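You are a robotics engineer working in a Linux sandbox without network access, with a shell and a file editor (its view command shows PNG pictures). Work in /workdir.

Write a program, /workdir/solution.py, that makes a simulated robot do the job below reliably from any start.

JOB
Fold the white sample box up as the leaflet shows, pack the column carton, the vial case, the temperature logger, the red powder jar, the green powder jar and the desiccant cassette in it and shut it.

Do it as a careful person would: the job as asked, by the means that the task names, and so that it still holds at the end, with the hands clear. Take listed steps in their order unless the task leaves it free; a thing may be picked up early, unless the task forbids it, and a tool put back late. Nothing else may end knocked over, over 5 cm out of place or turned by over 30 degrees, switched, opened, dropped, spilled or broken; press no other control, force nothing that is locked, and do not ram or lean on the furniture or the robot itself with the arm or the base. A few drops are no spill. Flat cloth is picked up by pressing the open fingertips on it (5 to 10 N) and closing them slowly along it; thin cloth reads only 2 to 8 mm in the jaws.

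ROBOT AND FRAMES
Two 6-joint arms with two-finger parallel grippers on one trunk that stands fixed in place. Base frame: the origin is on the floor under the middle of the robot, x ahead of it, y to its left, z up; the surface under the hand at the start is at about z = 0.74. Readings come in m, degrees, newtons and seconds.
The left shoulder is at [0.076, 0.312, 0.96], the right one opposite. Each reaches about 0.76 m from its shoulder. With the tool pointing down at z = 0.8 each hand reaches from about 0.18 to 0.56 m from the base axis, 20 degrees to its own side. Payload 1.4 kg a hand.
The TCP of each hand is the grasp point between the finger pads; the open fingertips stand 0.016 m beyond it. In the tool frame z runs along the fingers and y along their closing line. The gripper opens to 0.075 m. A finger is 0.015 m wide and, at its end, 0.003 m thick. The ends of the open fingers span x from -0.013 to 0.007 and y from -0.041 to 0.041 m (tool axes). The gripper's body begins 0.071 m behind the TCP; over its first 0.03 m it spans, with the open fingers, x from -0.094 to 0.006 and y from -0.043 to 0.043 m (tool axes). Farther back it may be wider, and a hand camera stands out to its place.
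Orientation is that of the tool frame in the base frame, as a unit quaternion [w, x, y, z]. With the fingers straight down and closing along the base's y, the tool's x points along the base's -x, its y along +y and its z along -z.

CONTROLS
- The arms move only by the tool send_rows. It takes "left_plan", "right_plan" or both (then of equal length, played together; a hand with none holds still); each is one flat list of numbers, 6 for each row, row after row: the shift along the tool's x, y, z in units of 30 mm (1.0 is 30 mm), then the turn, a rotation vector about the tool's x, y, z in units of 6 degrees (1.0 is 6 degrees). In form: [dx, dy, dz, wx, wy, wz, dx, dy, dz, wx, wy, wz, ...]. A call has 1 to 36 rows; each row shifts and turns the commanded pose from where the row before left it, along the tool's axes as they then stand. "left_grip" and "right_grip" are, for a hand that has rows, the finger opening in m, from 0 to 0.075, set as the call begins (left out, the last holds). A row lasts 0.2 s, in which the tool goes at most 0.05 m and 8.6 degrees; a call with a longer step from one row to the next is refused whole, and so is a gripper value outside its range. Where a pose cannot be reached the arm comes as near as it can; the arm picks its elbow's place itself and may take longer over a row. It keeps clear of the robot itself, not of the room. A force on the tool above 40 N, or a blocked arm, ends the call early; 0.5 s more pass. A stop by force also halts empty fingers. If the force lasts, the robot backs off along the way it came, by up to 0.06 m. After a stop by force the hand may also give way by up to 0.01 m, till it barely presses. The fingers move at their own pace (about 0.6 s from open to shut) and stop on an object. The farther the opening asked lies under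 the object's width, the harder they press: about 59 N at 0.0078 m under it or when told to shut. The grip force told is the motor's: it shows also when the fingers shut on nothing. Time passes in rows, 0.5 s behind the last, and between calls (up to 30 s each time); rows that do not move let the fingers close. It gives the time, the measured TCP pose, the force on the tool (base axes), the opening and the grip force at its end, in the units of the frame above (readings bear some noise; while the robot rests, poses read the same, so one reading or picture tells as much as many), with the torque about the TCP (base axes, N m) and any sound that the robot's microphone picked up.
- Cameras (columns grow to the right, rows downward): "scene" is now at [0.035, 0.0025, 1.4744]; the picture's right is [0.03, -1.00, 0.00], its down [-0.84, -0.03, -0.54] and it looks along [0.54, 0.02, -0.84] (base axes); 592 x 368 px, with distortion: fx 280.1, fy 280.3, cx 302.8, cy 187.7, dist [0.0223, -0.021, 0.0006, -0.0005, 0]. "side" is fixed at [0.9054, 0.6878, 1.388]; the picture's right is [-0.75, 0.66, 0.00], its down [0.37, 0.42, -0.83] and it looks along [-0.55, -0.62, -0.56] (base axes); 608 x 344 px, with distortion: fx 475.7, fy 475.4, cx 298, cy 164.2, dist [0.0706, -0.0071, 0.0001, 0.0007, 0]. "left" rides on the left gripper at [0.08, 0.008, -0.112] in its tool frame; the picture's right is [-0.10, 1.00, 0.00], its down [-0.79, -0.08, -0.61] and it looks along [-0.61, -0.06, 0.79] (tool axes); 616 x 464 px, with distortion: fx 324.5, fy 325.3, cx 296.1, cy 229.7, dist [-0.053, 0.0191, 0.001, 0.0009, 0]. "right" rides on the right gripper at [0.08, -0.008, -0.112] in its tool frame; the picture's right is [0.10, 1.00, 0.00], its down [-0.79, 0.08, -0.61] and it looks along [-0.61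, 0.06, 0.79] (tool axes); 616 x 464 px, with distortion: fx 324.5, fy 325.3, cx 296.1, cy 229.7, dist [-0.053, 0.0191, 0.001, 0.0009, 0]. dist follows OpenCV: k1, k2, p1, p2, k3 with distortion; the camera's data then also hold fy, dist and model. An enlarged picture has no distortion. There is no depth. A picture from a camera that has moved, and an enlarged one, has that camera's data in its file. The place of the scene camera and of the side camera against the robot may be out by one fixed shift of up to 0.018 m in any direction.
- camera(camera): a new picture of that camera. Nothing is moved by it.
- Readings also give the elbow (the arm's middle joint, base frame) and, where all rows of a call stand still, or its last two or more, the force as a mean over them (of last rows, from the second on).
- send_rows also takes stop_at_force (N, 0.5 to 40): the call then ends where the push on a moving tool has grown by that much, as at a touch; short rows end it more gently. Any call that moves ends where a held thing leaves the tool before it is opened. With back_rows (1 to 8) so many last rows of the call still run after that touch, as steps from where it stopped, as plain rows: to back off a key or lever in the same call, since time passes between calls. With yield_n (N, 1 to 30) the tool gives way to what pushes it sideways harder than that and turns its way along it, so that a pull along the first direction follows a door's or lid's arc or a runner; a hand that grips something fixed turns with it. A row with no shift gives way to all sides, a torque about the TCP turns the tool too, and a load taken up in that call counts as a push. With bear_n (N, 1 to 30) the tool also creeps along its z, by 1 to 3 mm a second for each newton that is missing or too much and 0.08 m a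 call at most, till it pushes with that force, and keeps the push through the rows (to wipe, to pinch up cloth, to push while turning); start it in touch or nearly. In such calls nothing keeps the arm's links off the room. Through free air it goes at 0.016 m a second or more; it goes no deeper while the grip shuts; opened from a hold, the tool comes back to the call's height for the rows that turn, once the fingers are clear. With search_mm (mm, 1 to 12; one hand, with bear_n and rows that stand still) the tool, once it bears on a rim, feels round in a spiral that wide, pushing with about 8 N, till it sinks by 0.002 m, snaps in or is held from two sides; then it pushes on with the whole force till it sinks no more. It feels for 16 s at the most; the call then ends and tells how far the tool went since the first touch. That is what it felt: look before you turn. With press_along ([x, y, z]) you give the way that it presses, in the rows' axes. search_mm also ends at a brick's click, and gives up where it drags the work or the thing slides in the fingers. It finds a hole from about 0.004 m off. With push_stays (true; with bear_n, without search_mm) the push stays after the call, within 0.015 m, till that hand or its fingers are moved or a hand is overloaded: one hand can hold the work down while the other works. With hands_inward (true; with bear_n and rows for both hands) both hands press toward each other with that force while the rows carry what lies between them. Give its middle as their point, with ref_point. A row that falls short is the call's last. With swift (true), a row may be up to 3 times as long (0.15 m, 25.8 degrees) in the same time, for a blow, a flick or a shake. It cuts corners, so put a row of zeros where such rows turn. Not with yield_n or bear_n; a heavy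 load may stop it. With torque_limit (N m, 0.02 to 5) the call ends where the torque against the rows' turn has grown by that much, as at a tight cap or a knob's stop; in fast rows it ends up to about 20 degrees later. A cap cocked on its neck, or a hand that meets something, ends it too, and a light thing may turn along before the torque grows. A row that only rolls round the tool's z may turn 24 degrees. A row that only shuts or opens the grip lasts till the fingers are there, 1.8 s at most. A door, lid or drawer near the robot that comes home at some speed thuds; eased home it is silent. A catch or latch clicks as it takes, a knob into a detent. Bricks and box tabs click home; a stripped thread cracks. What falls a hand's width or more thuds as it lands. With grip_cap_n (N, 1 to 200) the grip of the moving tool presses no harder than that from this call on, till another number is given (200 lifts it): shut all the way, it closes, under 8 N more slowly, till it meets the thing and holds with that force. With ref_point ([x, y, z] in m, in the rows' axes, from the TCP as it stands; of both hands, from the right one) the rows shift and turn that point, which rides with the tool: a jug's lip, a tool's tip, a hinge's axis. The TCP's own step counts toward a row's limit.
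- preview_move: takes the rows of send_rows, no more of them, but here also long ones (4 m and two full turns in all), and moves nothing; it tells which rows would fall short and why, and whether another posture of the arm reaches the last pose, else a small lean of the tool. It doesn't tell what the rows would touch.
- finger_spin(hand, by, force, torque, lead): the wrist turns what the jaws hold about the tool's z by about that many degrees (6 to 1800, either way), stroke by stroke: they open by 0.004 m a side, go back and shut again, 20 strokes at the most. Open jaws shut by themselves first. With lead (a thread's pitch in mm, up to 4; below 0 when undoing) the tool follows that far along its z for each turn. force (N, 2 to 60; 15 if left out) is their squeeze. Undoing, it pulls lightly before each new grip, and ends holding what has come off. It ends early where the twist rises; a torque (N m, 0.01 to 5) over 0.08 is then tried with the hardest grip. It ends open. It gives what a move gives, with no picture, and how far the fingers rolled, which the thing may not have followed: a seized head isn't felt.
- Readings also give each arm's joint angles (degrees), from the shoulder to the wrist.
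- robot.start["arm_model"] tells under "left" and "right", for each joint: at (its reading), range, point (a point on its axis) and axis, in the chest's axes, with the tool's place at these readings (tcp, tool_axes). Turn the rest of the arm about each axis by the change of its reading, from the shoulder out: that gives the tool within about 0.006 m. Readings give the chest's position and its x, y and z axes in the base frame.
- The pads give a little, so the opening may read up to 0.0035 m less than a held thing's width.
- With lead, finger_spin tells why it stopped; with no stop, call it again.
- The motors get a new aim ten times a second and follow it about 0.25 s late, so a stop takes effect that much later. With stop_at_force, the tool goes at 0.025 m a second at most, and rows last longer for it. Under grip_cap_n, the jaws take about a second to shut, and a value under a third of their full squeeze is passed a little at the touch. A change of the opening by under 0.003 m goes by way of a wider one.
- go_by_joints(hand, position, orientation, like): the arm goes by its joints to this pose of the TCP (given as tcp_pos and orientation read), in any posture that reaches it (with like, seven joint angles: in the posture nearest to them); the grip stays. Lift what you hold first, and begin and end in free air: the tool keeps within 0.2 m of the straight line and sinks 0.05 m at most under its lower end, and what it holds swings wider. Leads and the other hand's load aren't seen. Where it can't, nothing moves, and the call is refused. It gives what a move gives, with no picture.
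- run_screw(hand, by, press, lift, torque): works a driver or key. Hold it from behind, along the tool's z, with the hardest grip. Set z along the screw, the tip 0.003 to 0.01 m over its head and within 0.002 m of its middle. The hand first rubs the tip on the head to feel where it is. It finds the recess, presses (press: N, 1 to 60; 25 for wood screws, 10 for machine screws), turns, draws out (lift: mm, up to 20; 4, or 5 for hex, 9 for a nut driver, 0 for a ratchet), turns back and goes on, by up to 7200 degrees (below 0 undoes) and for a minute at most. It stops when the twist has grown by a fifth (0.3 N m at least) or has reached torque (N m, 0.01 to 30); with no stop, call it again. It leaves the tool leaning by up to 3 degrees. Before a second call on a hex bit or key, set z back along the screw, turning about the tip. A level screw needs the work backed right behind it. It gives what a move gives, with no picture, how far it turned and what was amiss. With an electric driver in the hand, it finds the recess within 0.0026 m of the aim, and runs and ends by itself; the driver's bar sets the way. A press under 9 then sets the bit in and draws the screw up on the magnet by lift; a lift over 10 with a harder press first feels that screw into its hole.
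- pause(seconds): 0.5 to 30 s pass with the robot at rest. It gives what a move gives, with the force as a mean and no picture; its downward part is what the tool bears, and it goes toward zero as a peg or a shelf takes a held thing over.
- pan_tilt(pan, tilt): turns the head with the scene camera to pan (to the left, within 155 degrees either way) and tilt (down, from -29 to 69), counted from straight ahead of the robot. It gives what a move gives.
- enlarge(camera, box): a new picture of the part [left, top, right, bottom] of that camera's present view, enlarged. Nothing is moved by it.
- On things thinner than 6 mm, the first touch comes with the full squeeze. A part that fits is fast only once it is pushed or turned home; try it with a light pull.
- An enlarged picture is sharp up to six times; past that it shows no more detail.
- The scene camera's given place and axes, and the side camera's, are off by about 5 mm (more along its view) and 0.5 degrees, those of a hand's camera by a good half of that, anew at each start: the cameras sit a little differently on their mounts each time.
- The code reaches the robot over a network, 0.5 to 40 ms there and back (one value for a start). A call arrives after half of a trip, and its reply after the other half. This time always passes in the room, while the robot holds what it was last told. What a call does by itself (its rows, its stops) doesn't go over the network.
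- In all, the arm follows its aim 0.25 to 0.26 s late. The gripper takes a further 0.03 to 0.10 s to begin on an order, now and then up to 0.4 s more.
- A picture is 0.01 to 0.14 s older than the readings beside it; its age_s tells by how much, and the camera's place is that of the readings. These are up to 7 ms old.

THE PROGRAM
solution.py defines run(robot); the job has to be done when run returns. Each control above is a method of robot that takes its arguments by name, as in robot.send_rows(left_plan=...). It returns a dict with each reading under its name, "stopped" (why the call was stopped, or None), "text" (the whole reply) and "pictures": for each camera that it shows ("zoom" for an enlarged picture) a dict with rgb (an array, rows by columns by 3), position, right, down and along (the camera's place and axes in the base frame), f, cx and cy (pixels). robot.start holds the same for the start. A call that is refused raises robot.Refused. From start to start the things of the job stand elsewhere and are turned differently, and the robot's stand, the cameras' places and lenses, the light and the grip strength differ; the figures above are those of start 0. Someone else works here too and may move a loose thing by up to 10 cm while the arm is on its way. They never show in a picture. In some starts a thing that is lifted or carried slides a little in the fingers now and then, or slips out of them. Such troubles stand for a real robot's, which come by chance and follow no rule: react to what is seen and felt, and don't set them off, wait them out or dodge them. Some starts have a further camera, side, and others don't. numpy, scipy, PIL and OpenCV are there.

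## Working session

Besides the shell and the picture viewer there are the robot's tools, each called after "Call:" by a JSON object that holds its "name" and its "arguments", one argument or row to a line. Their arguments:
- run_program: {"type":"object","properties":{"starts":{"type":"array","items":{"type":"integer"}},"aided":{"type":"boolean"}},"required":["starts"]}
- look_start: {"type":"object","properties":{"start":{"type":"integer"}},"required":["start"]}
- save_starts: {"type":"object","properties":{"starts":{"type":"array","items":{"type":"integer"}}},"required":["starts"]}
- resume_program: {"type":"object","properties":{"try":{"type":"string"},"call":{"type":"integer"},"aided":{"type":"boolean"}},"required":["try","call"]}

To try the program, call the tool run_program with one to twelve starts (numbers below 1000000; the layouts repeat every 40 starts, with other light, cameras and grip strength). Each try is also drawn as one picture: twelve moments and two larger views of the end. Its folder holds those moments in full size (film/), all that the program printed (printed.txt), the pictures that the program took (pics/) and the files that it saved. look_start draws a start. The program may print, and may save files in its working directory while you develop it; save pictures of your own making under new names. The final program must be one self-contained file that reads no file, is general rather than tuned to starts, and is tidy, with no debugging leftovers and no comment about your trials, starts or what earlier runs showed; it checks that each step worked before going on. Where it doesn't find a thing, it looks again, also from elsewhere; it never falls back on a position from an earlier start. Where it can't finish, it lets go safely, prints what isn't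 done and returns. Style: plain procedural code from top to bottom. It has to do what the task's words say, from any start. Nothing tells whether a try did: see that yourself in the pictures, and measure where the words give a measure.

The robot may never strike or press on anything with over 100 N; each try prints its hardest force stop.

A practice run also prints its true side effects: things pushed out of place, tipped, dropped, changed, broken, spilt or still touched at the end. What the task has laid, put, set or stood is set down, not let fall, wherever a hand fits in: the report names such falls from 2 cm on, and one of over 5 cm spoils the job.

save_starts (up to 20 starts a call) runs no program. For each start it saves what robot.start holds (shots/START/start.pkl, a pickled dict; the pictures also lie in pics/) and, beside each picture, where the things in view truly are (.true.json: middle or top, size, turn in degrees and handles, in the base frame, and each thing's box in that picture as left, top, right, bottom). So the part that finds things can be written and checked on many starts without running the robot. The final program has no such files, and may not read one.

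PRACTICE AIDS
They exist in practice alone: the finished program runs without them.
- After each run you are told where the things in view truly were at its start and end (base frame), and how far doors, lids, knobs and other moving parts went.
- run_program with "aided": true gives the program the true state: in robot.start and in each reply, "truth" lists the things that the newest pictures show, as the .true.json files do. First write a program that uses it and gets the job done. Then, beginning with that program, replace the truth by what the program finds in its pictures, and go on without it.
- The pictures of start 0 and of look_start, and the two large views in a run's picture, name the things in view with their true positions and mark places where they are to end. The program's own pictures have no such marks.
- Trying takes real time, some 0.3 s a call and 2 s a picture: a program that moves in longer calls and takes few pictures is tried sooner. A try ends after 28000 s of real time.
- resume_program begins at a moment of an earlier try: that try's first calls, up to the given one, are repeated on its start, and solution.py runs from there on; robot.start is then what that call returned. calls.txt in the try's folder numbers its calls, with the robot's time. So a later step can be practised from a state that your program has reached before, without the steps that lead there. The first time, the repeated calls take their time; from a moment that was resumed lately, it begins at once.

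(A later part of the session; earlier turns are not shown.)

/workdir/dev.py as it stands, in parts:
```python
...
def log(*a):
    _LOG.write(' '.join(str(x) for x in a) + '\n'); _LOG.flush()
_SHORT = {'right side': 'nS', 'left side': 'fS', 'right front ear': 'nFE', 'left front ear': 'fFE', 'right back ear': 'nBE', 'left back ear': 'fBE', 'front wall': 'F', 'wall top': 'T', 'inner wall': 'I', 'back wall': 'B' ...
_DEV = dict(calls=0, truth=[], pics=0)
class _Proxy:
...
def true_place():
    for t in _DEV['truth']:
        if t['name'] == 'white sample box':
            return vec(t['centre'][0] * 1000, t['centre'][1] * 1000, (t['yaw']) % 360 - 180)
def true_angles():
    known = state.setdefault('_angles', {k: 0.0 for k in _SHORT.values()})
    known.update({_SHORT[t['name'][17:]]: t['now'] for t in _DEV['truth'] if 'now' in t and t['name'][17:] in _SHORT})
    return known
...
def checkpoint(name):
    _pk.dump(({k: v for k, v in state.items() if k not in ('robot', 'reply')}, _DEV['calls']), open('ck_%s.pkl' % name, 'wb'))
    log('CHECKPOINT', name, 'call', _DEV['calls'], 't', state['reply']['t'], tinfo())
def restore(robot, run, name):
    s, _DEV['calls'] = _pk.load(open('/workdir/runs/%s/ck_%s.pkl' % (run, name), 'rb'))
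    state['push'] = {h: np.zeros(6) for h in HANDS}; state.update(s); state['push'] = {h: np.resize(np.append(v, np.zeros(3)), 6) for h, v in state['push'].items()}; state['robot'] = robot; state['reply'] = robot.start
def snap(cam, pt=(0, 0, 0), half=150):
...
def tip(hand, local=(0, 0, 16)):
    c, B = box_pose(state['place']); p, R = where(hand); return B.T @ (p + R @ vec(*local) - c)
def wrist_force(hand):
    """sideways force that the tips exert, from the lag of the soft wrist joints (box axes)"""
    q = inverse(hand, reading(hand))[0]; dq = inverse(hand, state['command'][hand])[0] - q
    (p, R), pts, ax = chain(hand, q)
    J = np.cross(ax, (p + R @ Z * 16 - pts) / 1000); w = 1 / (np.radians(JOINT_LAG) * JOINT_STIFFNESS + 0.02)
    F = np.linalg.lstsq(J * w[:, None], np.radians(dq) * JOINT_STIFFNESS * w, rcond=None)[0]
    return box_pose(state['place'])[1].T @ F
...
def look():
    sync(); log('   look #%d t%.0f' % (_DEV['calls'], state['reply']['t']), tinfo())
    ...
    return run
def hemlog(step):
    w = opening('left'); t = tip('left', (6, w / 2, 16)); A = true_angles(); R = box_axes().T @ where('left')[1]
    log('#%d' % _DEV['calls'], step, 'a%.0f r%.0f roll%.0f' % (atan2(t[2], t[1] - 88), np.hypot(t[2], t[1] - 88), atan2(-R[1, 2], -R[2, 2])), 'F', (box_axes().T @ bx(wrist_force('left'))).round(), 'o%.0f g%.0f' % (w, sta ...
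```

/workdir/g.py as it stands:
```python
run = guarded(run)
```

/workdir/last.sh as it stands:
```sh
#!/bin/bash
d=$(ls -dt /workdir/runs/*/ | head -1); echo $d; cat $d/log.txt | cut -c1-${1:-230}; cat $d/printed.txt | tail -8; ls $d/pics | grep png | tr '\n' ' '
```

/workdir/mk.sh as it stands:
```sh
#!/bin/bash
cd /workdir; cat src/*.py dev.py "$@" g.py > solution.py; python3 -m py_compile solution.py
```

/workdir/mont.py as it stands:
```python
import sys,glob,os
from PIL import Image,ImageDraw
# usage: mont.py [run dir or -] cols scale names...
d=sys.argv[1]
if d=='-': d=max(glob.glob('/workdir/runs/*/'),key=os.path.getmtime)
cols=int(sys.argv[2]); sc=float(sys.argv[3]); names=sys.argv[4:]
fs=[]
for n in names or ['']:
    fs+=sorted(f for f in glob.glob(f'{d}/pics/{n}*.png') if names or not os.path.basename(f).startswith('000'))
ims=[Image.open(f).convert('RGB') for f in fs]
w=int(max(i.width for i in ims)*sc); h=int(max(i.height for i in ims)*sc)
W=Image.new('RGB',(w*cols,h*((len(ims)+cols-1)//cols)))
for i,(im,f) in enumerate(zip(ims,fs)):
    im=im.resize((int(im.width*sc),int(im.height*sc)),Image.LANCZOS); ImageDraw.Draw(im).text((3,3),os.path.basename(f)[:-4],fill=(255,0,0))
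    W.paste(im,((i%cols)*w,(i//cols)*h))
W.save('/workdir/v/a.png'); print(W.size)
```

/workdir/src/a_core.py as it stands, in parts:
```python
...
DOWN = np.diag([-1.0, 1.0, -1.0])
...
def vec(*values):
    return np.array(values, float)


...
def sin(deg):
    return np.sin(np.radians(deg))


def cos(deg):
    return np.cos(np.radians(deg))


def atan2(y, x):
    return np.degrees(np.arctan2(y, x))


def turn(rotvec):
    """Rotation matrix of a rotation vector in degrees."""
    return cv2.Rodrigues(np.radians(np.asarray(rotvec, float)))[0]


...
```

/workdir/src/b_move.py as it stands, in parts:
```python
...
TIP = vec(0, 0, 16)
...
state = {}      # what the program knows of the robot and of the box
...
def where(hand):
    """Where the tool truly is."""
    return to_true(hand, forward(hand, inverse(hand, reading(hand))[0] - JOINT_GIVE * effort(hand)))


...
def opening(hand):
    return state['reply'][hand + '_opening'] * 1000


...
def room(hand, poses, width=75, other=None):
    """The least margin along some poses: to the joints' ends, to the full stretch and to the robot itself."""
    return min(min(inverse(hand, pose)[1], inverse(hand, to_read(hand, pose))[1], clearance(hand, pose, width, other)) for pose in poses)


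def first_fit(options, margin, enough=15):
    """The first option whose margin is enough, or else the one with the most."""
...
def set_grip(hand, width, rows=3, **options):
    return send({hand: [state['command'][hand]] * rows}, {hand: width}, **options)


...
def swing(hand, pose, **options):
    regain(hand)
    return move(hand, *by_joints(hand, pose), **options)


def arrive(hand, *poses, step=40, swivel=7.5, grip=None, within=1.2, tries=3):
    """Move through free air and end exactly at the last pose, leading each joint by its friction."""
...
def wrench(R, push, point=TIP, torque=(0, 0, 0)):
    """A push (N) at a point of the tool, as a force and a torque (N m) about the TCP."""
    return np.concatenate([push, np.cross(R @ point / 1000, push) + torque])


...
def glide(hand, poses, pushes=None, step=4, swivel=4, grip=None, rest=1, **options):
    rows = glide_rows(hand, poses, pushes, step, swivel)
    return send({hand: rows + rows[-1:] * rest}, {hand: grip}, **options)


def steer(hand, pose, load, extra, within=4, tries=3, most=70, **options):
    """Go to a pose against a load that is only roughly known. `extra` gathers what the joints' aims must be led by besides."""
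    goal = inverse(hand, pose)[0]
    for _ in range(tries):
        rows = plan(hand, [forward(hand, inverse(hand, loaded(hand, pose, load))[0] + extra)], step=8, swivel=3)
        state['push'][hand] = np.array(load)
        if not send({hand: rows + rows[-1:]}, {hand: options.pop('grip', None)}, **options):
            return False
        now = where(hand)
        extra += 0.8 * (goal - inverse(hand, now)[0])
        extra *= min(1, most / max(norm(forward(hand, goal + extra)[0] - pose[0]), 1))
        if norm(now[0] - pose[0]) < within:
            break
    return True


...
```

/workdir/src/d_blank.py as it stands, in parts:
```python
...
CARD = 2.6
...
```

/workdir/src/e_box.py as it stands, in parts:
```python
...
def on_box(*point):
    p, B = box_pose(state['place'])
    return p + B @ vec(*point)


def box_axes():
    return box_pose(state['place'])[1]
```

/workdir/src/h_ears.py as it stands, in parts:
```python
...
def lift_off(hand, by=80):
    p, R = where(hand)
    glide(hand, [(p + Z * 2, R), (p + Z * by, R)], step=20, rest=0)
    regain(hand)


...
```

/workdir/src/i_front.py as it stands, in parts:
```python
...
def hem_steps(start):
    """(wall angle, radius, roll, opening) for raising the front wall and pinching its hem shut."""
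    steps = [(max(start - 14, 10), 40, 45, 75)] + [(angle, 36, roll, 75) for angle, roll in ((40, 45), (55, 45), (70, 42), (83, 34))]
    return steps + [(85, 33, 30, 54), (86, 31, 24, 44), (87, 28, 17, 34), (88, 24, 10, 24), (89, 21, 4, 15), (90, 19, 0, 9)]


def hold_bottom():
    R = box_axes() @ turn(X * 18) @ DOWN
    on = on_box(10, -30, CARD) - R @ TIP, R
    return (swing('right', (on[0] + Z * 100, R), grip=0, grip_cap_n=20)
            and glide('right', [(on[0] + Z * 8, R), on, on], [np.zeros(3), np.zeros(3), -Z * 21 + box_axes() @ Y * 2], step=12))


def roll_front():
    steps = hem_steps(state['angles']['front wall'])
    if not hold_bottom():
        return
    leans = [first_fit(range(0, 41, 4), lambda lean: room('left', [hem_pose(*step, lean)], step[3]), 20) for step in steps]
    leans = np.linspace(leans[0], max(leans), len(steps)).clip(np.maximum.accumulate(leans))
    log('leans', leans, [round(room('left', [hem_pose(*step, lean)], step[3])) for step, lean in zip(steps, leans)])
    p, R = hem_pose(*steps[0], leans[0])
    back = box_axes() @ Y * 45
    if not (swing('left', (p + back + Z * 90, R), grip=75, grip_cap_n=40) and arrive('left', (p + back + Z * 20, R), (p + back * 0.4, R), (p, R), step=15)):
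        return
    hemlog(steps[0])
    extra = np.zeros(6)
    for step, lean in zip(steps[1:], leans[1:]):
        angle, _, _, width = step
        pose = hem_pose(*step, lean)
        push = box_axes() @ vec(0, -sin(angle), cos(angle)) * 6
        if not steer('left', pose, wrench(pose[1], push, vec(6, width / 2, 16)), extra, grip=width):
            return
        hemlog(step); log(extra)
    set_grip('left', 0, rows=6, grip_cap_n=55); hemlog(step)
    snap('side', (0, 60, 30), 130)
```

```bash
cd /workdir; ./last.sh 150
```

```text
/workdir/runs/041_start17/
   look #247 t463 nS=79 fS=68 nFE=79 fFE=68 nBE=79 fBE~70 F=26 T=4 I=72 box [ 387. -200.    1.]
leans [ 0.   1.6  3.2  4.8  6.4  8.   9.6 11.2 12.8 14.4 16. ] [51, 53, 54, 57, 44, 59, 59, 54, 45, 35, 27]
#254 (11.899999999999999, 40, 45, 75) a12 r39 roll45 F [-1. -3. -1.] o75 g0 F=26 T=4 I=72 nS=79 fS=68 nFE=78 fFE=68 [ 0.  0. -0.]
#257 (40, 36, 45, 75) a49 r36 roll46 F [ 0. -5. -0.] o75 g0 F=45 T=4 I=72 nS=79 fS=68 nFE=78 fFE=68 [ 0.  0. -0.]
[ 0.4  0.3  0.   2.1  3.3 -0.4]
#258 (55, 36, 45, 75) a51 r35 roll44 F [ 0. -7. -0.] o75 g0 F=48 T=4 I=72 nS=79 fS=68 nFE=78 fFE=69 [ 0.  0. -0.]
[ 0.4  0.   0.5  1.4  2.9 -0.1]
#261 (70, 36, 42, 75) a64 r36 roll41 F [-1. -6.  4.] o75 g0 F=60 T=4 I=72 nS=79 fS=68 nFE=81 fFE=76 [ 0.  0. -0.]
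[ 0.3 -0.1 -0.6  0.9 -0.9  0.7]
#264 (83, 36, 34, 75) a90 r44 roll35 F [ 0. -8. -2.] o75 g0 F=91 T=3 I=64 nS=79 fS=68 nFE=91 fFE=103 [ 0.  0. -0.]
[ 0.4  1.4 -0.5  1.1  1.5  0.2]
#267 (85, 33, 30, 54) a94 r44 roll31 F [ 2. -9. -8.] o54 g4 F=95 T=2 I=64 nS=79 fS=68 nFE=114 fFE=109 [ 0.  0. -0.]
[ 0.3  3.2  0.4  1.5  4.3 -1. ]
#270 (86, 31, 24, 44) a91 r44 roll25 F [  3. -10. -14.] o49 g38 F=92 T=-13 I=90 nS=79 fS=68 nFE=96 fFE=106 [ 0.  0. -0.]
[-0.1  5.7  1.2  1.4  5.4 -0.6]
#273 (87, 28, 17, 34) a92 r44 roll19 F [  3. -10. -19.] o48 g34 F=92 T=-10 I=93 nS=79 fS=68 nFE=98 fFE=109 [ 0.  0. -0.]
[-0.1  5.8  1.2  1.5  5.8 -0.1]
#276 (88, 24, 10, 24) a90 r43 roll13 F [  4.  -8. -19.] o47 g38 F=91 T=-10 I=100 nS=79 fS=68 nFE=97 fFE=110 [ 0.  0. -0.]
[-0.4  5.7  1.8  1.   5.1 -0. ]
#279 (89, 21, 4, 15) a90 r44 roll8 F [  4.  -6. -19.] o46 g34 F=92 T=-8 I=102 nS=79 fS=68 nFE=98 fFE=112 [ 0.  0. -0.]
[-0.5  5.6  2.   1.5  4.6 -0. ]
#282 (90, 19, 0, 9) a89 r44 roll4 F [  3.  -5. -18.] o46 g32 F=91 T=-6 I=103 nS=79 fS=68 nFE=97 fFE=112 [ 1.  0. -0.]
[-0.7  5.6  2.1  2.   3.6 -0.3]
#283 (90, 19, 0, 9) a88 r43 roll4 F [  3.  -5. -18.] o45 g50 F=90 T=-8 I=106 nS=79 fS=68 nFE=96 fFE=111 [ 1.  0. -0.]
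CHECKPOINT pinched call 284 t 512.4 nS~79 fS~68 nFE=96 fFE=111 nBE=79 fBE=70 F=90 T=-8 I=106 box [ 388. -199.    1.]
#285 open a88 r46 roll4 F [-1.  0.  0.] o45 g49 F=89 T=-7 I=106 nS=79 fS=68 nFE=94 fFE=109 [ 1.  0. -0.]
   look #287 t519 nS~79 fS=81 nFE=84 fFE=84 nBE~79 fBE=70 F=65 T=-1 I=107 B=12 box [ 385. -196.    0.] tilt 20
CHECKPOINT released call 287 t 518.6 nS~79 fS=81 nFE=84 fFE=84 nBE~79 fBE=70 F=65 T=-1 I=107 B=12 box [ 385. -196.    0.] tilt 20
340_zoom.png 345_zoom.png 
```

```bash
cd /workdir; python3 mont.py - 1 1.6 340_zoom.png
```

```text
Traceback (most recent call last):
  File "/workdir/mont.py", line 11, in <module>
    w=int(max(i.width for i in ims)*sc); h=int(max(i.height for i in ims)*sc)
          ~~~^^^^^^^^^^^^^^^^^^^^^^
ValueError: max() iterable argument is empty
```

View /workdir/v/a.png

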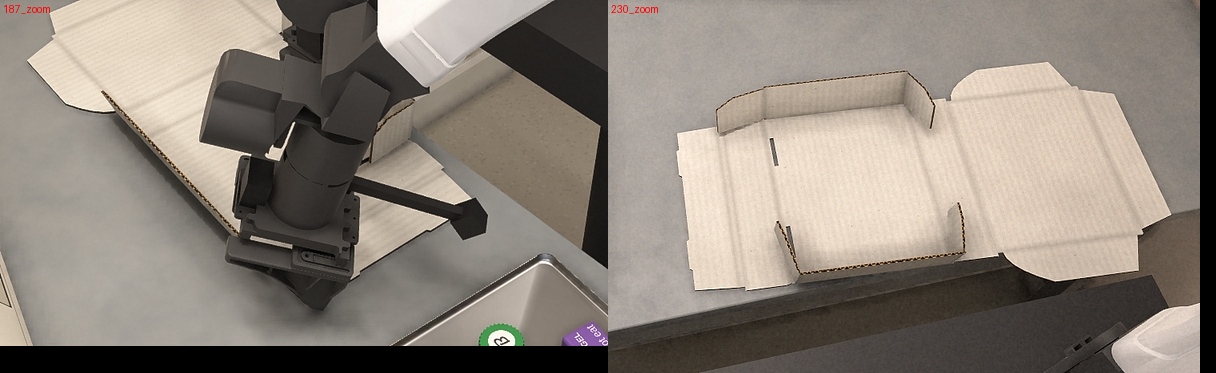

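```bash
cd /workdir; python3 mont.py - 1 1.5 340
```

```text
(912, 519)
```

View /workdir/v/a.png

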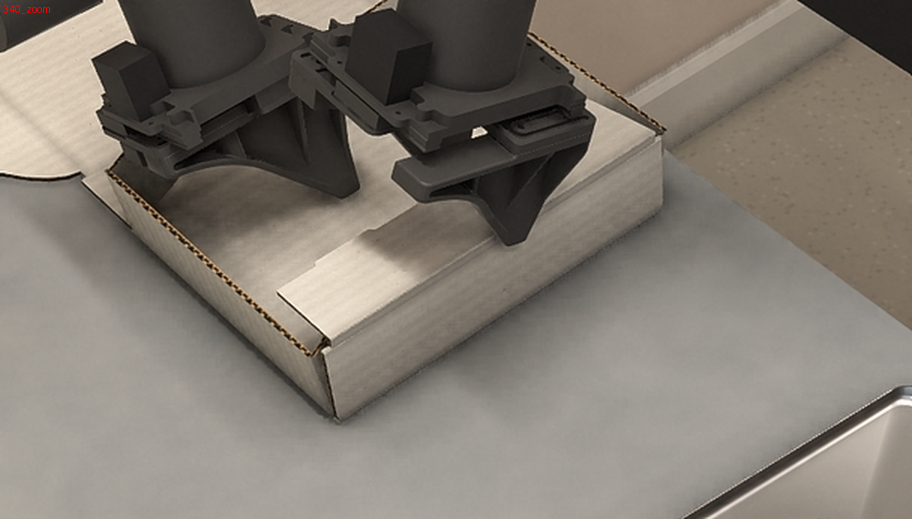

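```bash
cd /workdir; python3 - <<'E'
s=open('src/i_front.py').read()
a=s.index("    steps = [(max(start - 14"); b=s.index('def hold_bottom')
s=s[:a]+'''    steps = [(max(start - 14, 10), 42, 47, 75)] + [(angle, 43, 47, 75) for angle in (42, 55, 66, 75, 82)]
    return steps + [(83, 44, 46, 42), (84, 43, 37, 41), (85, 40, 28, 41), (86, 35, 21, 39), (87, 29, 16, 34), (88, 24, 11, 26), (89, 21, 6, 17), (90, 19, 0, 9)]


'''+s[b:]
s=s.replace("grip=75, grip_cap_n=40","grip=75, grip_cap_n=22").replace("cos(angle)) * 6","cos(angle)) * 5").replace("hemlog(step); log(extra)","hemlog(step)")
open('src/i_front.py','w').write(s)
s=open('src/b_move.py').read()
s=s.replace("extra += 0.8 *","extra += 0.6 *").replace("within=4, tries=3","within=5, tries=3")
open('src/b_move.py','w').write(s)
E
cat > e21.py <<'E'
def run(robot):
    robot = _Proxy(robot); restore(robot, '039_start17', 'front'); look()
    roll_front(); checkpoint('pinched')
    p, R = where('left')
    glide('left', [(p, R), (p, R), (p, R)], grip=opening('left') + 25, step=12); hemlog('open')
    lift_off('left', 100); lift_off('right'); look(); checkpoint('released')
    snap('side', (0, 60, 30), 130)
E
./mk.sh e21.py
```

```text
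(no output)
```

Call:
{"name": "resume_program", "arguments": {
  "try": "039_start17",
  "call": 247,
  "aided": true
}}

```text
start 17: the program ran to its end; ended at 521 s after 41 calls; force stops 0; side effects: none; picture: runs/042_start17/film.png
truly, at the start (base frame, m): white sample box middle [0.433, -0.177, 0.741], turned 175.0 degrees; column carton middle [0.537, 0.143, 0.754], turned -93.0 degrees; white sample box inside top [0.433, -0.178, 0.743], turned 175.0 degrees; vial case middle [0.471, 0.191, 0.754], turned -102.0 degrees; temperature logger middle [0.462, 0.098, 0.752], turned -16.0 degrees; red powder jar middle [0.4, 0.206, 0.754], turned -96.0 degrees; green powder jar middle [0.39, 0.107, 0.754], turned -96.0 degrees; desiccant cassette middle [0.338, 0.162, 0.753], turned -101.0 degrees; steel sample tray middle [0.437, 0.152, 0.746], turned -96.0 degrees; white sample box right front ear middle [0.317, -0.054, 0.741], turned to -0.0 degrees (shut 90.0, open 0.0); white sample box right side middle [0.307, -0.166, 0.741], turned to 0.0 degrees (shut 90.0, open 0.0); white sample box inner wall middle [0.446, -0.012, 0.741], turned to -0.0 degrees (shut 90.0, open 0.0); white sample box wall top middle [0.444, -0.039, 0.741], turned to -0.0 degrees (shut 90.0, open 0.0); white sample box front wall middle [0.442, -0.066, 0.741], turned to -0.0 degrees (shut 90.0, open 0.0); white sample box right back ear middle [0.299, -0.276, 0.741], turned to 0.0 degrees (shut 90.0, open 0.0); white sample box back wall middle [0.424, -0.287, 0.741], turned to -0.0 degrees (shut 90.0, open 0.0)
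truly, at the end (base frame, m): white sample box middle [0.387, -0.199, 0.741], turned -179.0 degrees; column carton middle [0.537, 0.143, 0.754], turned -93.0 degrees; white sample box inside top [0.387, -0.201, 0.743], turned -179.0 degrees; vial case middle [0.471, 0.191, 0.754], turned -102.0 degrees; temperature logger middle [0.462, 0.098, 0.752], turned -16.0 degrees; red powder jar middle [0.4, 0.206, 0.754], turned -96.0 degrees; green powder jar middle [0.39, 0.107, 0.754], turned -96.0 degrees; desiccant cassette middle [0.338, 0.162, 0.753], turned -101.0 degrees; white sample box inner wall middle [0.386, -0.097, 0.804], turned to 72.0 degrees (shut 90.0, open 0.0); white sample box left back ear middle [0.471, -0.291, 0.771], turned to 70.0 degrees (shut 90.0, open 0.0); white sample box back wall middle [0.389, -0.31, 0.742], turned to 0.1 degrees (shut 90.0, open 0.0); white sample box right back ear middle [0.308, -0.288, 0.771], turned to 78.6 degrees (shut 90.0, open 0.0); white sample box left side middle [0.495, -0.198, 0.765], turned to 75.1 degrees (shut 90.0, open 0.0); white sample box right side middle [0.281, -0.2, 0.765], turned to 77.8 degrees (shut 90.0, open 0.0); white sample box wall top middle [0.386, -0.083, 0.784], turned to 3.8 degrees (shut 90.0, open 0.0); white sample box front wall middle [0.386, -0.098, 0.761], turned to 54.8 degrees (shut 90.0, open 0.0)
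truly, parts that move: white sample box right front ear turns from 90 (shut) to 0 (open) degrees: -0 at the start, -0 to 123.9 on the way, 88 at the end; white sample box right side turns from 90 (shut) to 0 (open) degrees: 0 at the start, 0 to 79.1 on the way, 77.8 at the end; white sample box inner wall turns from 90 (shut) to 0 (open) degrees: -0 at the start, -0 to 86 on the way, 72 at the end; white sample box wall top turns from 90 (shut) to 0 (open) degrees: -0 at the start, -0 to 9.7 on the way, 3.8 at the end; white sample box front wall turns from 90 (shut) to 0 (open) degrees: -0 at the start, -0 to 96.7 on the way, 54.8 at the end; white sample box right back ear turns from 90 (shut) to 0 (open) degrees: 0 at the start, 0 to 78.7 on the way, 78.6 at the end; white sample box back wall turns from 90 (shut) to 0 (open) degrees: -0 at the start, -0 to 0.2 on the way, 0.1 at the end; white sample box left front ear turns from 90 (shut) to 0 (open) degrees: 67.6 at the start, 67.5 to 120.8 on the way, 88 at the end
```

```bash
cd /workdir; ./last.sh 150
```

```text
/workdir/runs/042_start17/
   look #247 t463 nS=79 fS=68 nFE=79 fFE=68 nBE=79 fBE~70 F=26 T=4 I=72 box [ 387. -200.    1.]
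leans [ 0.   1.2  2.5  3.7  4.9  6.2  7.4  8.6  9.8 11.1 12.3 13.5 14.8 16. ] [49, 50, 52, 53, 55, 56, 58, 59, 60, 59, 53, 48, 42, 27]
#253 (11.899999999999999, 42, 47, 75) a12 r41 roll47 F [-1. -3. -2.] o75 g0 F=26 T=4 I=72 nS=79 fS=68 nFE=78 fFE=68 [ 0.  0. -0.]
#254 (42, 43, 47, 75) a47 r42 roll49 F [-0. -4.  2.] o75 g0 F=45 T=4 I=72 nS=79 fS=68 nFE=78 fFE=68 [ 0.  0. -0.]
#255 (55, 43, 47, 75) a55 r42 roll47 F [ 0. -5.  1.] o75 g0 F=53 T=4 I=72 nS=79 fS=68 nFE=79 fFE=72 [ 0.  0. -0.]
#256 (66, 43, 47, 75) a62 r43 roll47 F [ 0. -7.  0.] o75 g0 F=60 T=4 I=72 nS=79 fS=68 nFE=81 fFE=75 [ 0.  0. -0.]
#257 (75, 43, 47, 75) a69 r43 roll46 F [ 0. -8. -0.] o75 g1 F=66 T=4 I=72 nS=79 fS=68 nFE=83 fFE=79 [ 0.  0. -0.]
#258 (82, 43, 47, 75) a80 r43 roll47 F [ 1. -8. -1.] o75 g0 F=80 T=3 I=68 nS=79 fS=68 nFE=87 fFE=88 [ 0.  0. -0.]
#261 (83, 44, 46, 42) a89 r49 roll47 F [-0. -3.  1.] o42 g1 F=89 T=2 I=64 nS=79 fS=68 nFE=89 fFE=100 [ 0.  0. -0.]
#264 (84, 43, 37, 41) a87 r52 roll38 F [-1. -6. -3.] o42 g1 F=86 T=2 I=64 nS=79 fS=68 nFE=89 fFE=95 [ 0.  0. -0.]
#267 (85, 40, 28, 41) a95 r51 roll30 F [-1. -5. -7.] o42 g1 F=94 T=2 I=64 nS=79 fS=68 nFE=105 fFE=107 [ 0.  0. -0.]
#270 (86, 35, 21, 39) a97 r51 roll23 F [ -1.  -6. -12.] o39 g0 F=96 T=4 I=68 nS=79 fS=68 nFE=121 fFE=113 [ 0.  0. -0.]
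#273 (87, 29, 16, 34) a97 r50 roll18 F [  0.  -9. -18.] o35 g6 F=96 T=6 I=72 nS=79 fS=68 nFE=121 fFE=115 [ 0.  0. -0.]
#276 (88, 24, 11, 26) a96 r50 roll14 F [  2. -10. -21.] o32 g20 F=96 T=6 I=77 nS=79 fS=76 nFE=122 fFE=118 [ 0.  0. -0.]
#279 (89, 21, 6, 17) a96 r52 roll9 F [  3.  -9. -22.] o28 g18 F=96 T=6 I=79 nS=79 fS=76 nFE=123 fFE=120 [ 0.  0. -0.]
#282 (90, 19, 0, 9) a97 r56 roll3 F [  3.  -9. -23.] o13 g15 F=96 T=9 I=78 nS=79 fS=76 nFE=123 fFE=121 [ 0.  0. -0.]
#283 (90, 19, 0, 9) a104 r58 roll3 F [  3.  -9. -24.] o0 g12 F=95 T=10 I=77 nS=79 fS=76 nFE=120 fFE=116 [ 0.  0. -0.]
CHECKPOINT pinched call 284 t 514.8 nS~79 fS~76 nFE=120 fFE=116 nBE=79 fBE=70 F=95 T=10 I=77 box [ 387. -199.    1.]
#285 open a93 r61 roll4 F [-1.  1.  1.] o25 g0 F=84 T=6 I=86 nS=79 fS=76 nFE=88 fFE=88 [ 0.  0. -0.]
   look #287 t521 nS=78 fS=75 nFE~88 fFE~88 nBE=79 fBE=70 F=55 T=4 I=72 box [ 387. -199.    1.]
CHECKPOINT released call 287 t 521.4 nS=78 fS=75 nFE~88 fFE~88 nBE=79 fBE=70 F=55 T=4 I=72 box [ 387. -199.    1.]
340_zoom.png 344_zoom.png 
```

```bash
cd /workdir; python3 - <<'E'
s=open('src/i_front.py').read()
a=s.index("    steps = [(max(start - 14"); b=s.index('def hold_bottom')
s=s[:a]+'''    steps = [(max(start - 14, 10), 37, 47, 75)] + [(angle, 37, roll, 75) for angle, roll in ((42, 47), (55, 49), (66, 52), (75, 55), (81, 56))]
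    steps += [(81, 35, 56, width) for width in (64, 52, 41)]
    return steps + [(83, 34, 44, 39), (84, 31, 33, 35), (85, 27, 25, 29), (87, 24, 17, 22), (88, 21, 8, 15), (90, 19, 0, 9)]


'''+s[b:]
open('src/i_front.py','w').write(s)
E
./mk.sh e21.py
```

```text
(no output)
```

Call:
{"name": "resume_program", "arguments": {
  "try": "039_start17",
  "call": 247,
  "aided": true
}}

```text
start 17: the program ran to its end; ended at 525 s after 44 calls; force stops 0; side effects: none; picture: runs/043_start17/film.png
truly, at the start (base frame, m): white sample box middle [0.433, -0.177, 0.741], turned 175.0 degrees; column carton middle [0.537, 0.143, 0.754], turned -93.0 degrees; white sample box inside top [0.433, -0.178, 0.743], turned 175.0 degrees; vial case middle [0.471, 0.191, 0.754], turned -102.0 degrees; temperature logger middle [0.462, 0.098, 0.752], turned -16.0 degrees; red powder jar middle [0.4, 0.206, 0.754], turned -96.0 degrees; green powder jar middle [0.39, 0.107, 0.754], turned -96.0 degrees; desiccant cassette middle [0.338, 0.162, 0.753], turned -101.0 degrees; steel sample tray middle [0.437, 0.152, 0.746], turned -96.0 degrees; white sample box right front ear middle [0.317, -0.054, 0.741], turned to -0.0 degrees (shut 90.0, open 0.0); white sample box right side middle [0.307, -0.166, 0.741], turned to 0.0 degrees (shut 90.0, open 0.0); white sample box inner wall middle [0.446, -0.012, 0.741], turned to -0.0 degrees (shut 90.0, open 0.0); white sample box wall top middle [0.444, -0.039, 0.741], turned to -0.0 degrees (shut 90.0, open 0.0); white sample box front wall middle [0.442, -0.066, 0.741], turned to -0.0 degrees (shut 90.0, open 0.0); white sample box right back ear middle [0.299, -0.276, 0.741], turned to 0.0 degrees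 (shut 90.0, open 0.0); white sample box back wall middle [0.424, -0.287, 0.741], turned to -0.0 degrees (shut 90.0, open 0.0)
truly, at the end (base frame, m): white sample box middle [0.388, -0.199, 0.741], turned -179.0 degrees; column carton middle [0.537, 0.143, 0.754], turned -93.0 degrees; white sample box inside top [0.388, -0.201, 0.743], turned -179.0 degrees; vial case middle [0.471, 0.191, 0.754], turned -102.0 degrees; temperature logger middle [0.462, 0.098, 0.752], turned -16.0 degrees; red powder jar middle [0.4, 0.206, 0.754], turned -96.0 degrees; green powder jar middle [0.39, 0.107, 0.754], turned -96.0 degrees; desiccant cassette middle [0.338, 0.162, 0.753], turned -101.0 degrees; white sample box left back ear middle [0.472, -0.291, 0.771], turned to 70.0 degrees (shut 90.0, open 0.0); white sample box right back ear middle [0.308, -0.288, 0.77], turned to 78.6 degrees (shut 90.0, open 0.0); white sample box back wall middle [0.389, -0.31, 0.742], turned to 0.1 degrees (shut 90.0, open 0.0); white sample box inner wall middle [0.387, -0.096, 0.804], turned to 72.0 degrees (shut 90.0, open 0.0); white sample box left side middle [0.495, -0.198, 0.765], turned to 75.1 degrees (shut 90.0, open 0.0); white sample box right side middle [0.281, -0.2, 0.765], turned to 77.9 degrees (shut 90.0, open 0.0); white sample box wall top middle [0.386, -0.083, 0.784], turned to 3.8 degrees (shut 90.0, open 0.0); white sample box front wall middle [0.387, -0.098, 0.761], turned to 54.4 degrees (shut 90.0, open 0.0)
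truly, parts that move: white sample box right front ear turns from 90 (shut) to 0 (open) degrees: -0 at the start, -0 to 120.6 on the way, 87.8 at the end; white sample box right side turns from 90 (shut) to 0 (open) degrees: 0 at the start, 0 to 79.1 on the way, 77.9 at the end; white sample box inner wall turns from 90 (shut) to 0 (open) degrees: -0 at the start, -0 to 86.3 on the way, 72 at the end; white sample box wall top turns from 90 (shut) to 0 (open) degrees: -0 at the start, -0 to 10.3 on the way, 3.8 at the end; white sample box front wall turns from 90 (shut) to 0 (open) degrees: -0 at the start, -0 to 95.6 on the way, 54.4 at the end; white sample box right back ear turns from 90 (shut) to 0 (open) degrees: 0 at the start, 0 to 78.7 on the way, 78.6 at the end; white sample box back wall turns from 90 (shut) to 0 (open) degrees: -0 at the start, -0 to 0.1 on the way, 0.1 at the end; white sample box left front ear turns from 90 (shut) to 0 (open) degrees: 67.6 at the start, 67.5 to 117.8 on the way, 87.8 at the end
```

```bash
cd /workdir; ./last.sh 150
```

```text
/workdir/runs/043_start17/
   look #247 t463 nS=79 fS=68 nFE=79 fFE=68 nBE=79 fBE~70 F=26 T=4 I=72 box [ 387. -200.    1.]
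leans [ 0.   1.1  2.3  3.4  4.6  5.7  6.9  8.   9.1 10.3 11.4 12.6 13.7 14.9 16. ] [49, 51, 50, 49, 49, 49, 50, 51, 52, 57, 59, 60, 59, 46, 27]
#253 (11.899999999999999, 37, 47, 75) a12 r37 roll47 F [-0. -4. -2.] o75 g0 F=26 T=4 I=72 nS=79 fS=68 nFE=78 fFE=68 [ 0.  0. -0.]
#254 (42, 37, 47, 75) a47 r36 roll49 F [-0. -4.  2.] o75 g0 F=44 T=4 I=72 nS=79 fS=68 nFE=78 fFE=68 [ 0.  0. -0.]
#255 (55, 37, 49, 75) a51 r36 roll49 F [ 0. -6.  2.] o75 g0 F=48 T=4 I=72 nS=79 fS=68 nFE=78 fFE=69 [ 0.  0. -0.]
#258 (66, 37, 52, 75) a58 r35 roll51 F [ 0. -7.  3.] o75 g0 F=56 T=4 I=72 nS=79 fS=68 nFE=80 fFE=73 [ 0.  0. -0.]
#259 (75, 37, 55, 75) a70 r36 roll54 F [ 0. -7.  4.] o75 g0 F=68 T=4 I=72 nS=79 fS=68 nFE=83 fFE=80 [ 0.  0. -0.]
#260 (81, 37, 56, 75) a78 r36 roll56 F [-0. -7.  3.] o75 g0 F=76 T=3 I=70 nS=79 fS=68 nFE=86 fFE=84 [ 0.  0. -0.]
#261 (81, 35, 56, 64) a83 r39 roll57 F [ 0. -8.  2.] o64 g2 F=83 T=2 I=67 nS=79 fS=68 nFE=88 fFE=93 [ 0.  0. -0.]
#264 (81, 35, 56, 52) a89 r43 roll57 F [ 1. -8.  0.] o52 g2 F=90 T=2 I=64 nS=79 fS=68 nFE=90 fFE=101 [ 0.  0. -0.]
#267 (81, 35, 56, 41) a90 r44 roll58 F [ 1. -6. -2.] o41 g0 F=90 T=2 I=64 nS=79 fS=68 nFE=90 fFE=101 [ 0.  0. -0.]
#270 (83, 34, 44, 39) a90 r40 roll45 F [-0. -5. -5.] o39 g0 F=90 T=3 I=67 nS=79 fS=68 nFE=90 fFE=102 [ 0.  0. -0.]
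#273 (84, 31, 33, 35) a93 r44 roll35 F [ 0. -7. -9.] o36 g3 F=94 T=5 I=70 nS=79 fS=68 nFE=106 fFE=109 [ 0.  0. -0.]
#276 (85, 27, 25, 29) a95 r46 roll27 F [  2. -10. -17.] o30 g2 F=96 T=7 I=73 nS=79 fS=68 nFE=120 fFE=114 [ 0.  0. -0.]
#279 (87, 24, 17, 22) a95 r50 roll19 F [  3. -13. -23.] o24 g12 F=95 T=4 I=79 nS=79 fS=68 nFE=118 fFE=115 [ 0.  0. -0.]
#282 (88, 21, 8, 15) a94 r52 roll10 F [  4. -11. -24.] o22 g18 F=95 T=7 I=79 nS=79 fS=68 nFE=119 fFE=117 [ 0.  0. -0.]
#285 (90, 19, 0, 9) a96 r56 roll2 F [  4. -10. -25.] o13 g14 F=95 T=9 I=78 nS=79 fS=68 nFE=120 fFE=118 [ 0.  0. -0.]
#286 (90, 19, 0, 9) a103 r58 roll2 F [  4. -10. -26.] o0 g37 F=95 T=10 I=76 nS=79 fS=68 nFE=120 fFE=116 [ 1.  0. -0.]
CHECKPOINT pinched call 287 t 518.1 nS~79 fS~68 nFE=120 fFE=116 nBE=79 fBE=70 F=95 T=10 I=76 box [ 388. -199.    1.]
#288 open a93 r62 roll4 F [-2.  1.  2.] o25 g0 F=83 T=7 I=86 nS=79 fS=68 nFE=88 fFE=88 [ 1.  0. -0.]
   look #290 t525 nS=78 fS=75 nFE~88 fFE~88 nBE=79 fBE=70 F=54 T=4 I=72 box [ 388. -199.    1.]
CHECKPOINT released call 290 t 524.6 nS=78 fS=75 nFE~88 fFE~88 nBE=79 fBE=70 F=54 T=4 I=72 box [ 388. -199.    1.]
343_zoom.png 347_zoom.png 
```

```bash
cd /workdir
cat > src/i_front.py <<'E'


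# ---------------------------------------------------------------- the front wall and its hem

# The inner fingertip's y and z in the box frame, the roll, the opening, and the push along y and z.
HEM_STEPS = [(105, 68, 22, 44, -1, 0), (92, 67, 20, 44, -1.5, -1), (82, 64, 18, 44, -2, -3), (75, 58, 16, 44, -1.5, -6), (70, 51, 15, 38, -1, -9),
             (67, 43, 14, 30, -1, -10), (68, 34, 12, 23, -2, -9), (73, 27, 7, 16, -2, -7), (78, 22, 0, 9, -2, -5)]


def hem_pose(y, z, roll, width, lean):
    """The left tool across the front wall, with the corner of its inner fingertip at (y, z) in the box frame."""
    R = box_axes() @ turn(-X * roll) @ turn(-Y * lean) @ DOWN
    return on_box(-15, y, z) - R @ vec(6, -width / 2, 16), R


def hold_bottom():
    R = box_axes() @ turn(X * 18) @ DOWN
    on = on_box(10, -30, CARD) - R @ TIP, R
    return (swing('right', (on[0] + Z * 100, R), grip=0, grip_cap_n=20)
            and glide('right', [(on[0] + Z * 8, R), on, on], [np.zeros(3), np.zeros(3), -Z * 21 + box_axes() @ Y * 2], step=12))


def hem_lean(steps):
    return first_fit(range(0, 41, 4), lambda lean: min(room('left', [hem_pose(*step[:4], lean)], step[3]) for step in steps), 20)


def follow_hem(steps, lean, most):
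    extra = np.zeros(6)
    for y, z, roll, width, *push in steps:
        pose = hem_pose(y, z, roll, width, lean)
        if not steer('left', pose, wrench(pose[1], box_axes() @ vec(0, *push), vec(6, -width / 2, 16)), extra, tries=2, most=most, grip=width):
            return False
        hemlog(y, z)
    return True


def raise_front():
    """Scoop the front wall up to upright with the closed left jaws and let it spring back."""
    steps = [(88 + 42 * cos(angle), 42 * sin(angle), 45, 0, -4.5 * sin(angle), 4.5 * cos(angle)) for angle in (40, 55, 68, 78, 85)]
    lean = hem_lean(steps)
    if (swing('left', hem_pose(175, 90, 45, 0, lean), grip=0, grip_cap_n=25)
            and arrive('left', hem_pose(165, 20, 45, 0, lean), hem_pose(145, 7, 45, 0, lean), hem_pose(128, 7, 45, 0, lean), step=15, within=3)):
        follow_hem(steps, lean, 40)
        set_grip('left', None, rows=6)
    return glide('left', [hem_pose(125, 30, 45, 0, lean), hem_pose(150, 35, 45, 0, lean), hem_pose(150, 80, 30, 0, lean)], step=15, rest=0)


def roll_hem():
    lean = hem_lean(HEM_STEPS)
    log('lean', lean)
    return (arrive('left', hem_pose(135, 72, 22, 44, lean), step=15, grip=44, within=3) and follow_hem(HEM_STEPS, lean, 25)
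            and set_grip('left', 0, rows=6, grip_cap_n=55))
E
cat >> dev.py <<'E'
def fresh(keys):
    seen = [_SHORT.get(t['name'][17:]) for t in _DEV['truth']]; A = true_angles()
    return ' '.join('%s=%.0f' % (k, A[k]) for k in keys.split() if k in seen)
def hemlog(y, z):
    w = opening('left'); t = tip('left', (6, -w / 2, 16)); R = box_axes().T @ where('left')[1]
    log('#%d' % _DEV['calls'], 'goal %.0f,%.0f at %.0f,%.0f roll%.0f' % (y, z, t[1], t[2], atan2(-R[1, 2], -R[2, 2])), 'F', wrist_force('left').round(), 'o%.0f g%.0f' % (w, state['reply']['left_grip_force']), fresh('F T I nS fS nFE fFE'), (true_place() - state['place']).round() if true_place() is not None else '')
E
python3 - <<'E'
s=open('/workdir/dev.py').read()
a=s.index("def hemlog(step)"); b=s.index("def fresh")
open('/workdir/dev.py','w').write(s[:a]+s[b:])
E
cat > e21.py <<'E'
def run(robot):
    robot = _Proxy(robot); restore(robot, '039_start17', 'front'); look()
    hold_bottom(); raise_front(); look(); checkpoint('raised')
    roll_hem(); hemlog(0, 0); checkpoint('pinched')
    snap('side', (0, 60, 30), 130)
    p, R = where('left')
    glide('left', [(p, R), (p, R), (p, R)], grip=opening('left') + 25, step=12); hemlog(0, 0)
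    lift_off('left', 100); lift_off('right'); look(); checkpoint('released')
    snap('side', (0, 60, 30), 130)
E
./mk.sh e21.py
```

```text
(no output)
```

Call:
{"name": "resume_program", "arguments": {
  "try": "039_start17",
  "call": 247,
  "aided": true
}}

```text
start 17: the program ran to its end; ended at 520 s after 39 calls; force stops 0; side effects: none; picture: runs/044_start17/film.png
truly, at the start (base frame, m): white sample box middle [0.433, -0.177, 0.741], turned 175.0 degrees; column carton middle [0.537, 0.143, 0.754], turned -93.0 degrees; white sample box inside top [0.433, -0.178, 0.743], turned 175.0 degrees; vial case middle [0.471, 0.191, 0.754], turned -102.0 degrees; temperature logger middle [0.462, 0.098, 0.752], turned -16.0 degrees; red powder jar middle [0.4, 0.206, 0.754], turned -96.0 degrees; green powder jar middle [0.39, 0.107, 0.754], turned -96.0 degrees; desiccant cassette middle [0.338, 0.162, 0.753], turned -101.0 degrees; steel sample tray middle [0.437, 0.152, 0.746], turned -96.0 degrees; white sample box right front ear middle [0.317, -0.054, 0.741], turned to -0.0 degrees (shut 90.0, open 0.0); white sample box right side middle [0.307, -0.166, 0.741], turned to 0.0 degrees (shut 90.0, open 0.0); white sample box inner wall middle [0.446, -0.012, 0.741], turned to -0.0 degrees (shut 90.0, open 0.0); white sample box wall top middle [0.444, -0.039, 0.741], turned to -0.0 degrees (shut 90.0, open 0.0); white sample box front wall middle [0.442, -0.066, 0.741], turned to -0.0 degrees (shut 90.0, open 0.0); white sample box right back ear middle [0.299, -0.276, 0.741], turned to 0.0 degrees (shut 90.0, open 0.0); white sample box back wall middle [0.424, -0.287, 0.741], turned to -0.0 degrees (shut 90.0, open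 0.0)
truly, at the end (base frame, m): white sample box middle [0.387, -0.199, 0.741], turned -179.0 degrees; column carton middle [0.537, 0.143, 0.754], turned -93.0 degrees; white sample box inside top [0.387, -0.201, 0.743], turned -179.0 degrees; vial case middle [0.471, 0.191, 0.754], turned -102.0 degrees; temperature logger middle [0.462, 0.098, 0.752], turned -16.0 degrees; red powder jar middle [0.4, 0.206, 0.754], turned -96.0 degrees; green powder jar middle [0.39, 0.107, 0.754], turned -96.0 degrees; desiccant cassette middle [0.338, 0.162, 0.753], turned -101.0 degrees; white sample box left back ear middle [0.471, -0.291, 0.771], turned to 70.0 degrees (shut 90.0, open 0.0); white sample box right back ear middle [0.309, -0.288, 0.769], turned to 78.6 degrees (shut 90.0, open 0.0); white sample box back wall middle [0.388, -0.31, 0.742], turned to 0.1 degrees (shut 90.0, open 0.0); white sample box inner wall middle [0.386, -0.095, 0.804], turned to 72.0 degrees (shut 90.0, open 0.0); white sample box left side middle [0.495, -0.198, 0.765], turned to 75.3 degrees (shut 90.0, open 0.0); white sample box right side middle [0.282, -0.2, 0.765], turned to 80.8 degrees (shut 90.0, open 0.0); white sample box wall top middle [0.386, -0.082, 0.783], turned to 3.9 degrees (shut 90.0, open 0.0); white sample box front wall middle [0.386, -0.098, 0.761], turned to 53.2 degrees (shut 90.0, open 0.0)
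truly, parts that move: white sample box right front ear turns from 90 (shut) to 0 (open) degrees: -0 at the start, -0 to 114.3 on the way, 88 at the end; white sample box right side turns from 90 (shut) to 0 (open) degrees: 0 at the start, 0 to 80.8 on the way, 80.8 at the end; white sample box inner wall turns from 90 (shut) to 0 (open) degrees: -0 at the start, -0 to 91.4 on the way, 72 at the end; white sample box wall top turns from 90 (shut) to 0 (open) degrees: -0 at the start, -0 to 8.2 on the way, 3.9 at the end; white sample box front wall turns from 90 (shut) to 0 (open) degrees: -0 at the start, -0 to 93.1 on the way, 53.2 at the end; white sample box right back ear turns from 90 (shut) to 0 (open) degrees: 0 at the start, 0 to 78.7 on the way, 78.6 at the end; white sample box back wall turns from 90 (shut) to 0 (open) degrees: -0 at the start, -0 to 0.1 on the way, 0.1 at the end; white sample box left front ear turns from 90 (shut) to 0 (open) degrees: 67.6 at the start, 67.6 to 133 on the way, 87.4 at the end
```

```bash
cd /workdir; ./last.sh 150
```

```text
/workdir/runs/044_start17/
   look #247 t463 nS=79 fS=68 nFE=79 fFE=68 nBE=79 fBE~70 F=26 T=4 I=72 box [ 387. -200.    1.]
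#253 goal 120,27 at 117,28 roll46 F [-0. -3.  2.] o0 g30 F=46 T=4 I=72 nFE=78 fFE=68 [ 0.  0. -0.]
#254 goal 112,34 at 114,31 roll46 F [-1. -4.  0.] o0 g29 F=51 T=4 I=72 nFE=79 fFE=71 [ 0.  0. -0.]
#256 goal 104,39 at 108,36 roll44 F [-1. -7.  0.] o0 g29 F=60 T=4 I=72 nFE=81 fFE=76 [ 0.  0. -0.]
#257 goal 97,41 at 99,41 roll44 F [-1. -6.  1.] o0 g30 F=75 T=4 I=71 nFE=85 fFE=83 [ 0.  0. -0.]
#259 goal 92,42 at 89,48 roll45 F [-1. -6.  1.] o0 g29 F=90 T=3 I=65 nFE=90 fFE=102 [ 0.  0. -0.]
   look #261 t489 nS~79 fS=68 nFE=79 fFE~102 nBE=79 fBE=70 F=47 T=3 I=65 box [ 387. -199.    1.]
CHECKPOINT raised call 261 t 489.1 nS~79 fS=68 nFE=79 fFE~102 nBE=79 fBE=70 F=47 T=3 I=65 box [ 387. -199.    1.]
lean 16
#265 goal 105,68 at 104,74 roll23 F [-0. -3. -5.] o44 g0 F=50 T=3 I=72 fS=68 nFE=79 [ 0. -1. -0.]
#266 goal 92,67 at 91,69 roll21 F [-1. -3. -5.] o44 g0 F=55 T=4 I=85 nFE=79 fFE=74 [ 0. -1. -0.]
#268 goal 82,64 at 79,67 roll19 F [-2. -2. -6.] o44 g0 F=64 T=5 I=89 nFE=81 fFE=87 [ 0. -1. -0.]
#270 goal 75,58 at 69,65 roll18 F [ -2.  -0. -10.] o44 g1 F=73 T=5 I=89 nFE=85 fFE=100 [ 0. -1. -0.]
#272 goal 70,51 at 60,59 roll18 F [ -2.   1. -12.] o38 g2 F=83 T=5 I=89 nFE=99 fFE=116 [ 0. -1. -0.]
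#274 goal 67,43 at 58,55 roll16 F [ -1.  -0. -16.] o32 g9 F=90 T=4 I=90 nFE=107 fFE=126 [ 0. -1. -0.]
#276 goal 68,34 at 59,54 roll15 F [  0.  -3. -19.] o26 g13 F=93 T=3 I=91 nFE=111 fFE=131 [ 0. -1. -0.]
#278 goal 73,27 at 61,54 roll10 F [  1.  -5. -20.] o23 g24 F=93 T=5 I=91 nFE=112 fFE=132 [ 0. -1. -0.]
#280 goal 78,22 at 62,54 roll3 F [  2.  -4. -18.] o22 g23 F=93 T=6 I=91 nFE=112 fFE=133 [ 0. -1. -0.]
#281 goal 0,0 at 80,57 roll1 F [  2.  -5. -19.] o0 g39 F=93 T=8 I=87 nFE=114 fFE=122 [ 0. -1. -0.]
CHECKPOINT pinched call 281 t 514.0 nS~79 fS~68 nFE=114 fFE=122 nBE=79 fBE=70 F=93 T=8 I=87 box [ 387. -199.    1.]
#283 goal 0,0 at 71,63 roll1 F [-0. -0. -0.] o25 g0 F=82 T=6 I=85 nFE=88 fFE=87 [ 0. -1. -0.]
   look #285 t520 nS=81 fS=75 nFE~88 fFE~87 nBE=79 fBE=70 F=53 T=4 I=72 box [ 387. -199.    1.]
CHECKPOINT released call 285 t 520.3 nS=81 fS=75 nFE~88 fFE~87 nBE=79 fBE=70 F=53 T=4 I=72 box [ 387. -199.    1.]
338_zoom.png 342_zoom.png 
```

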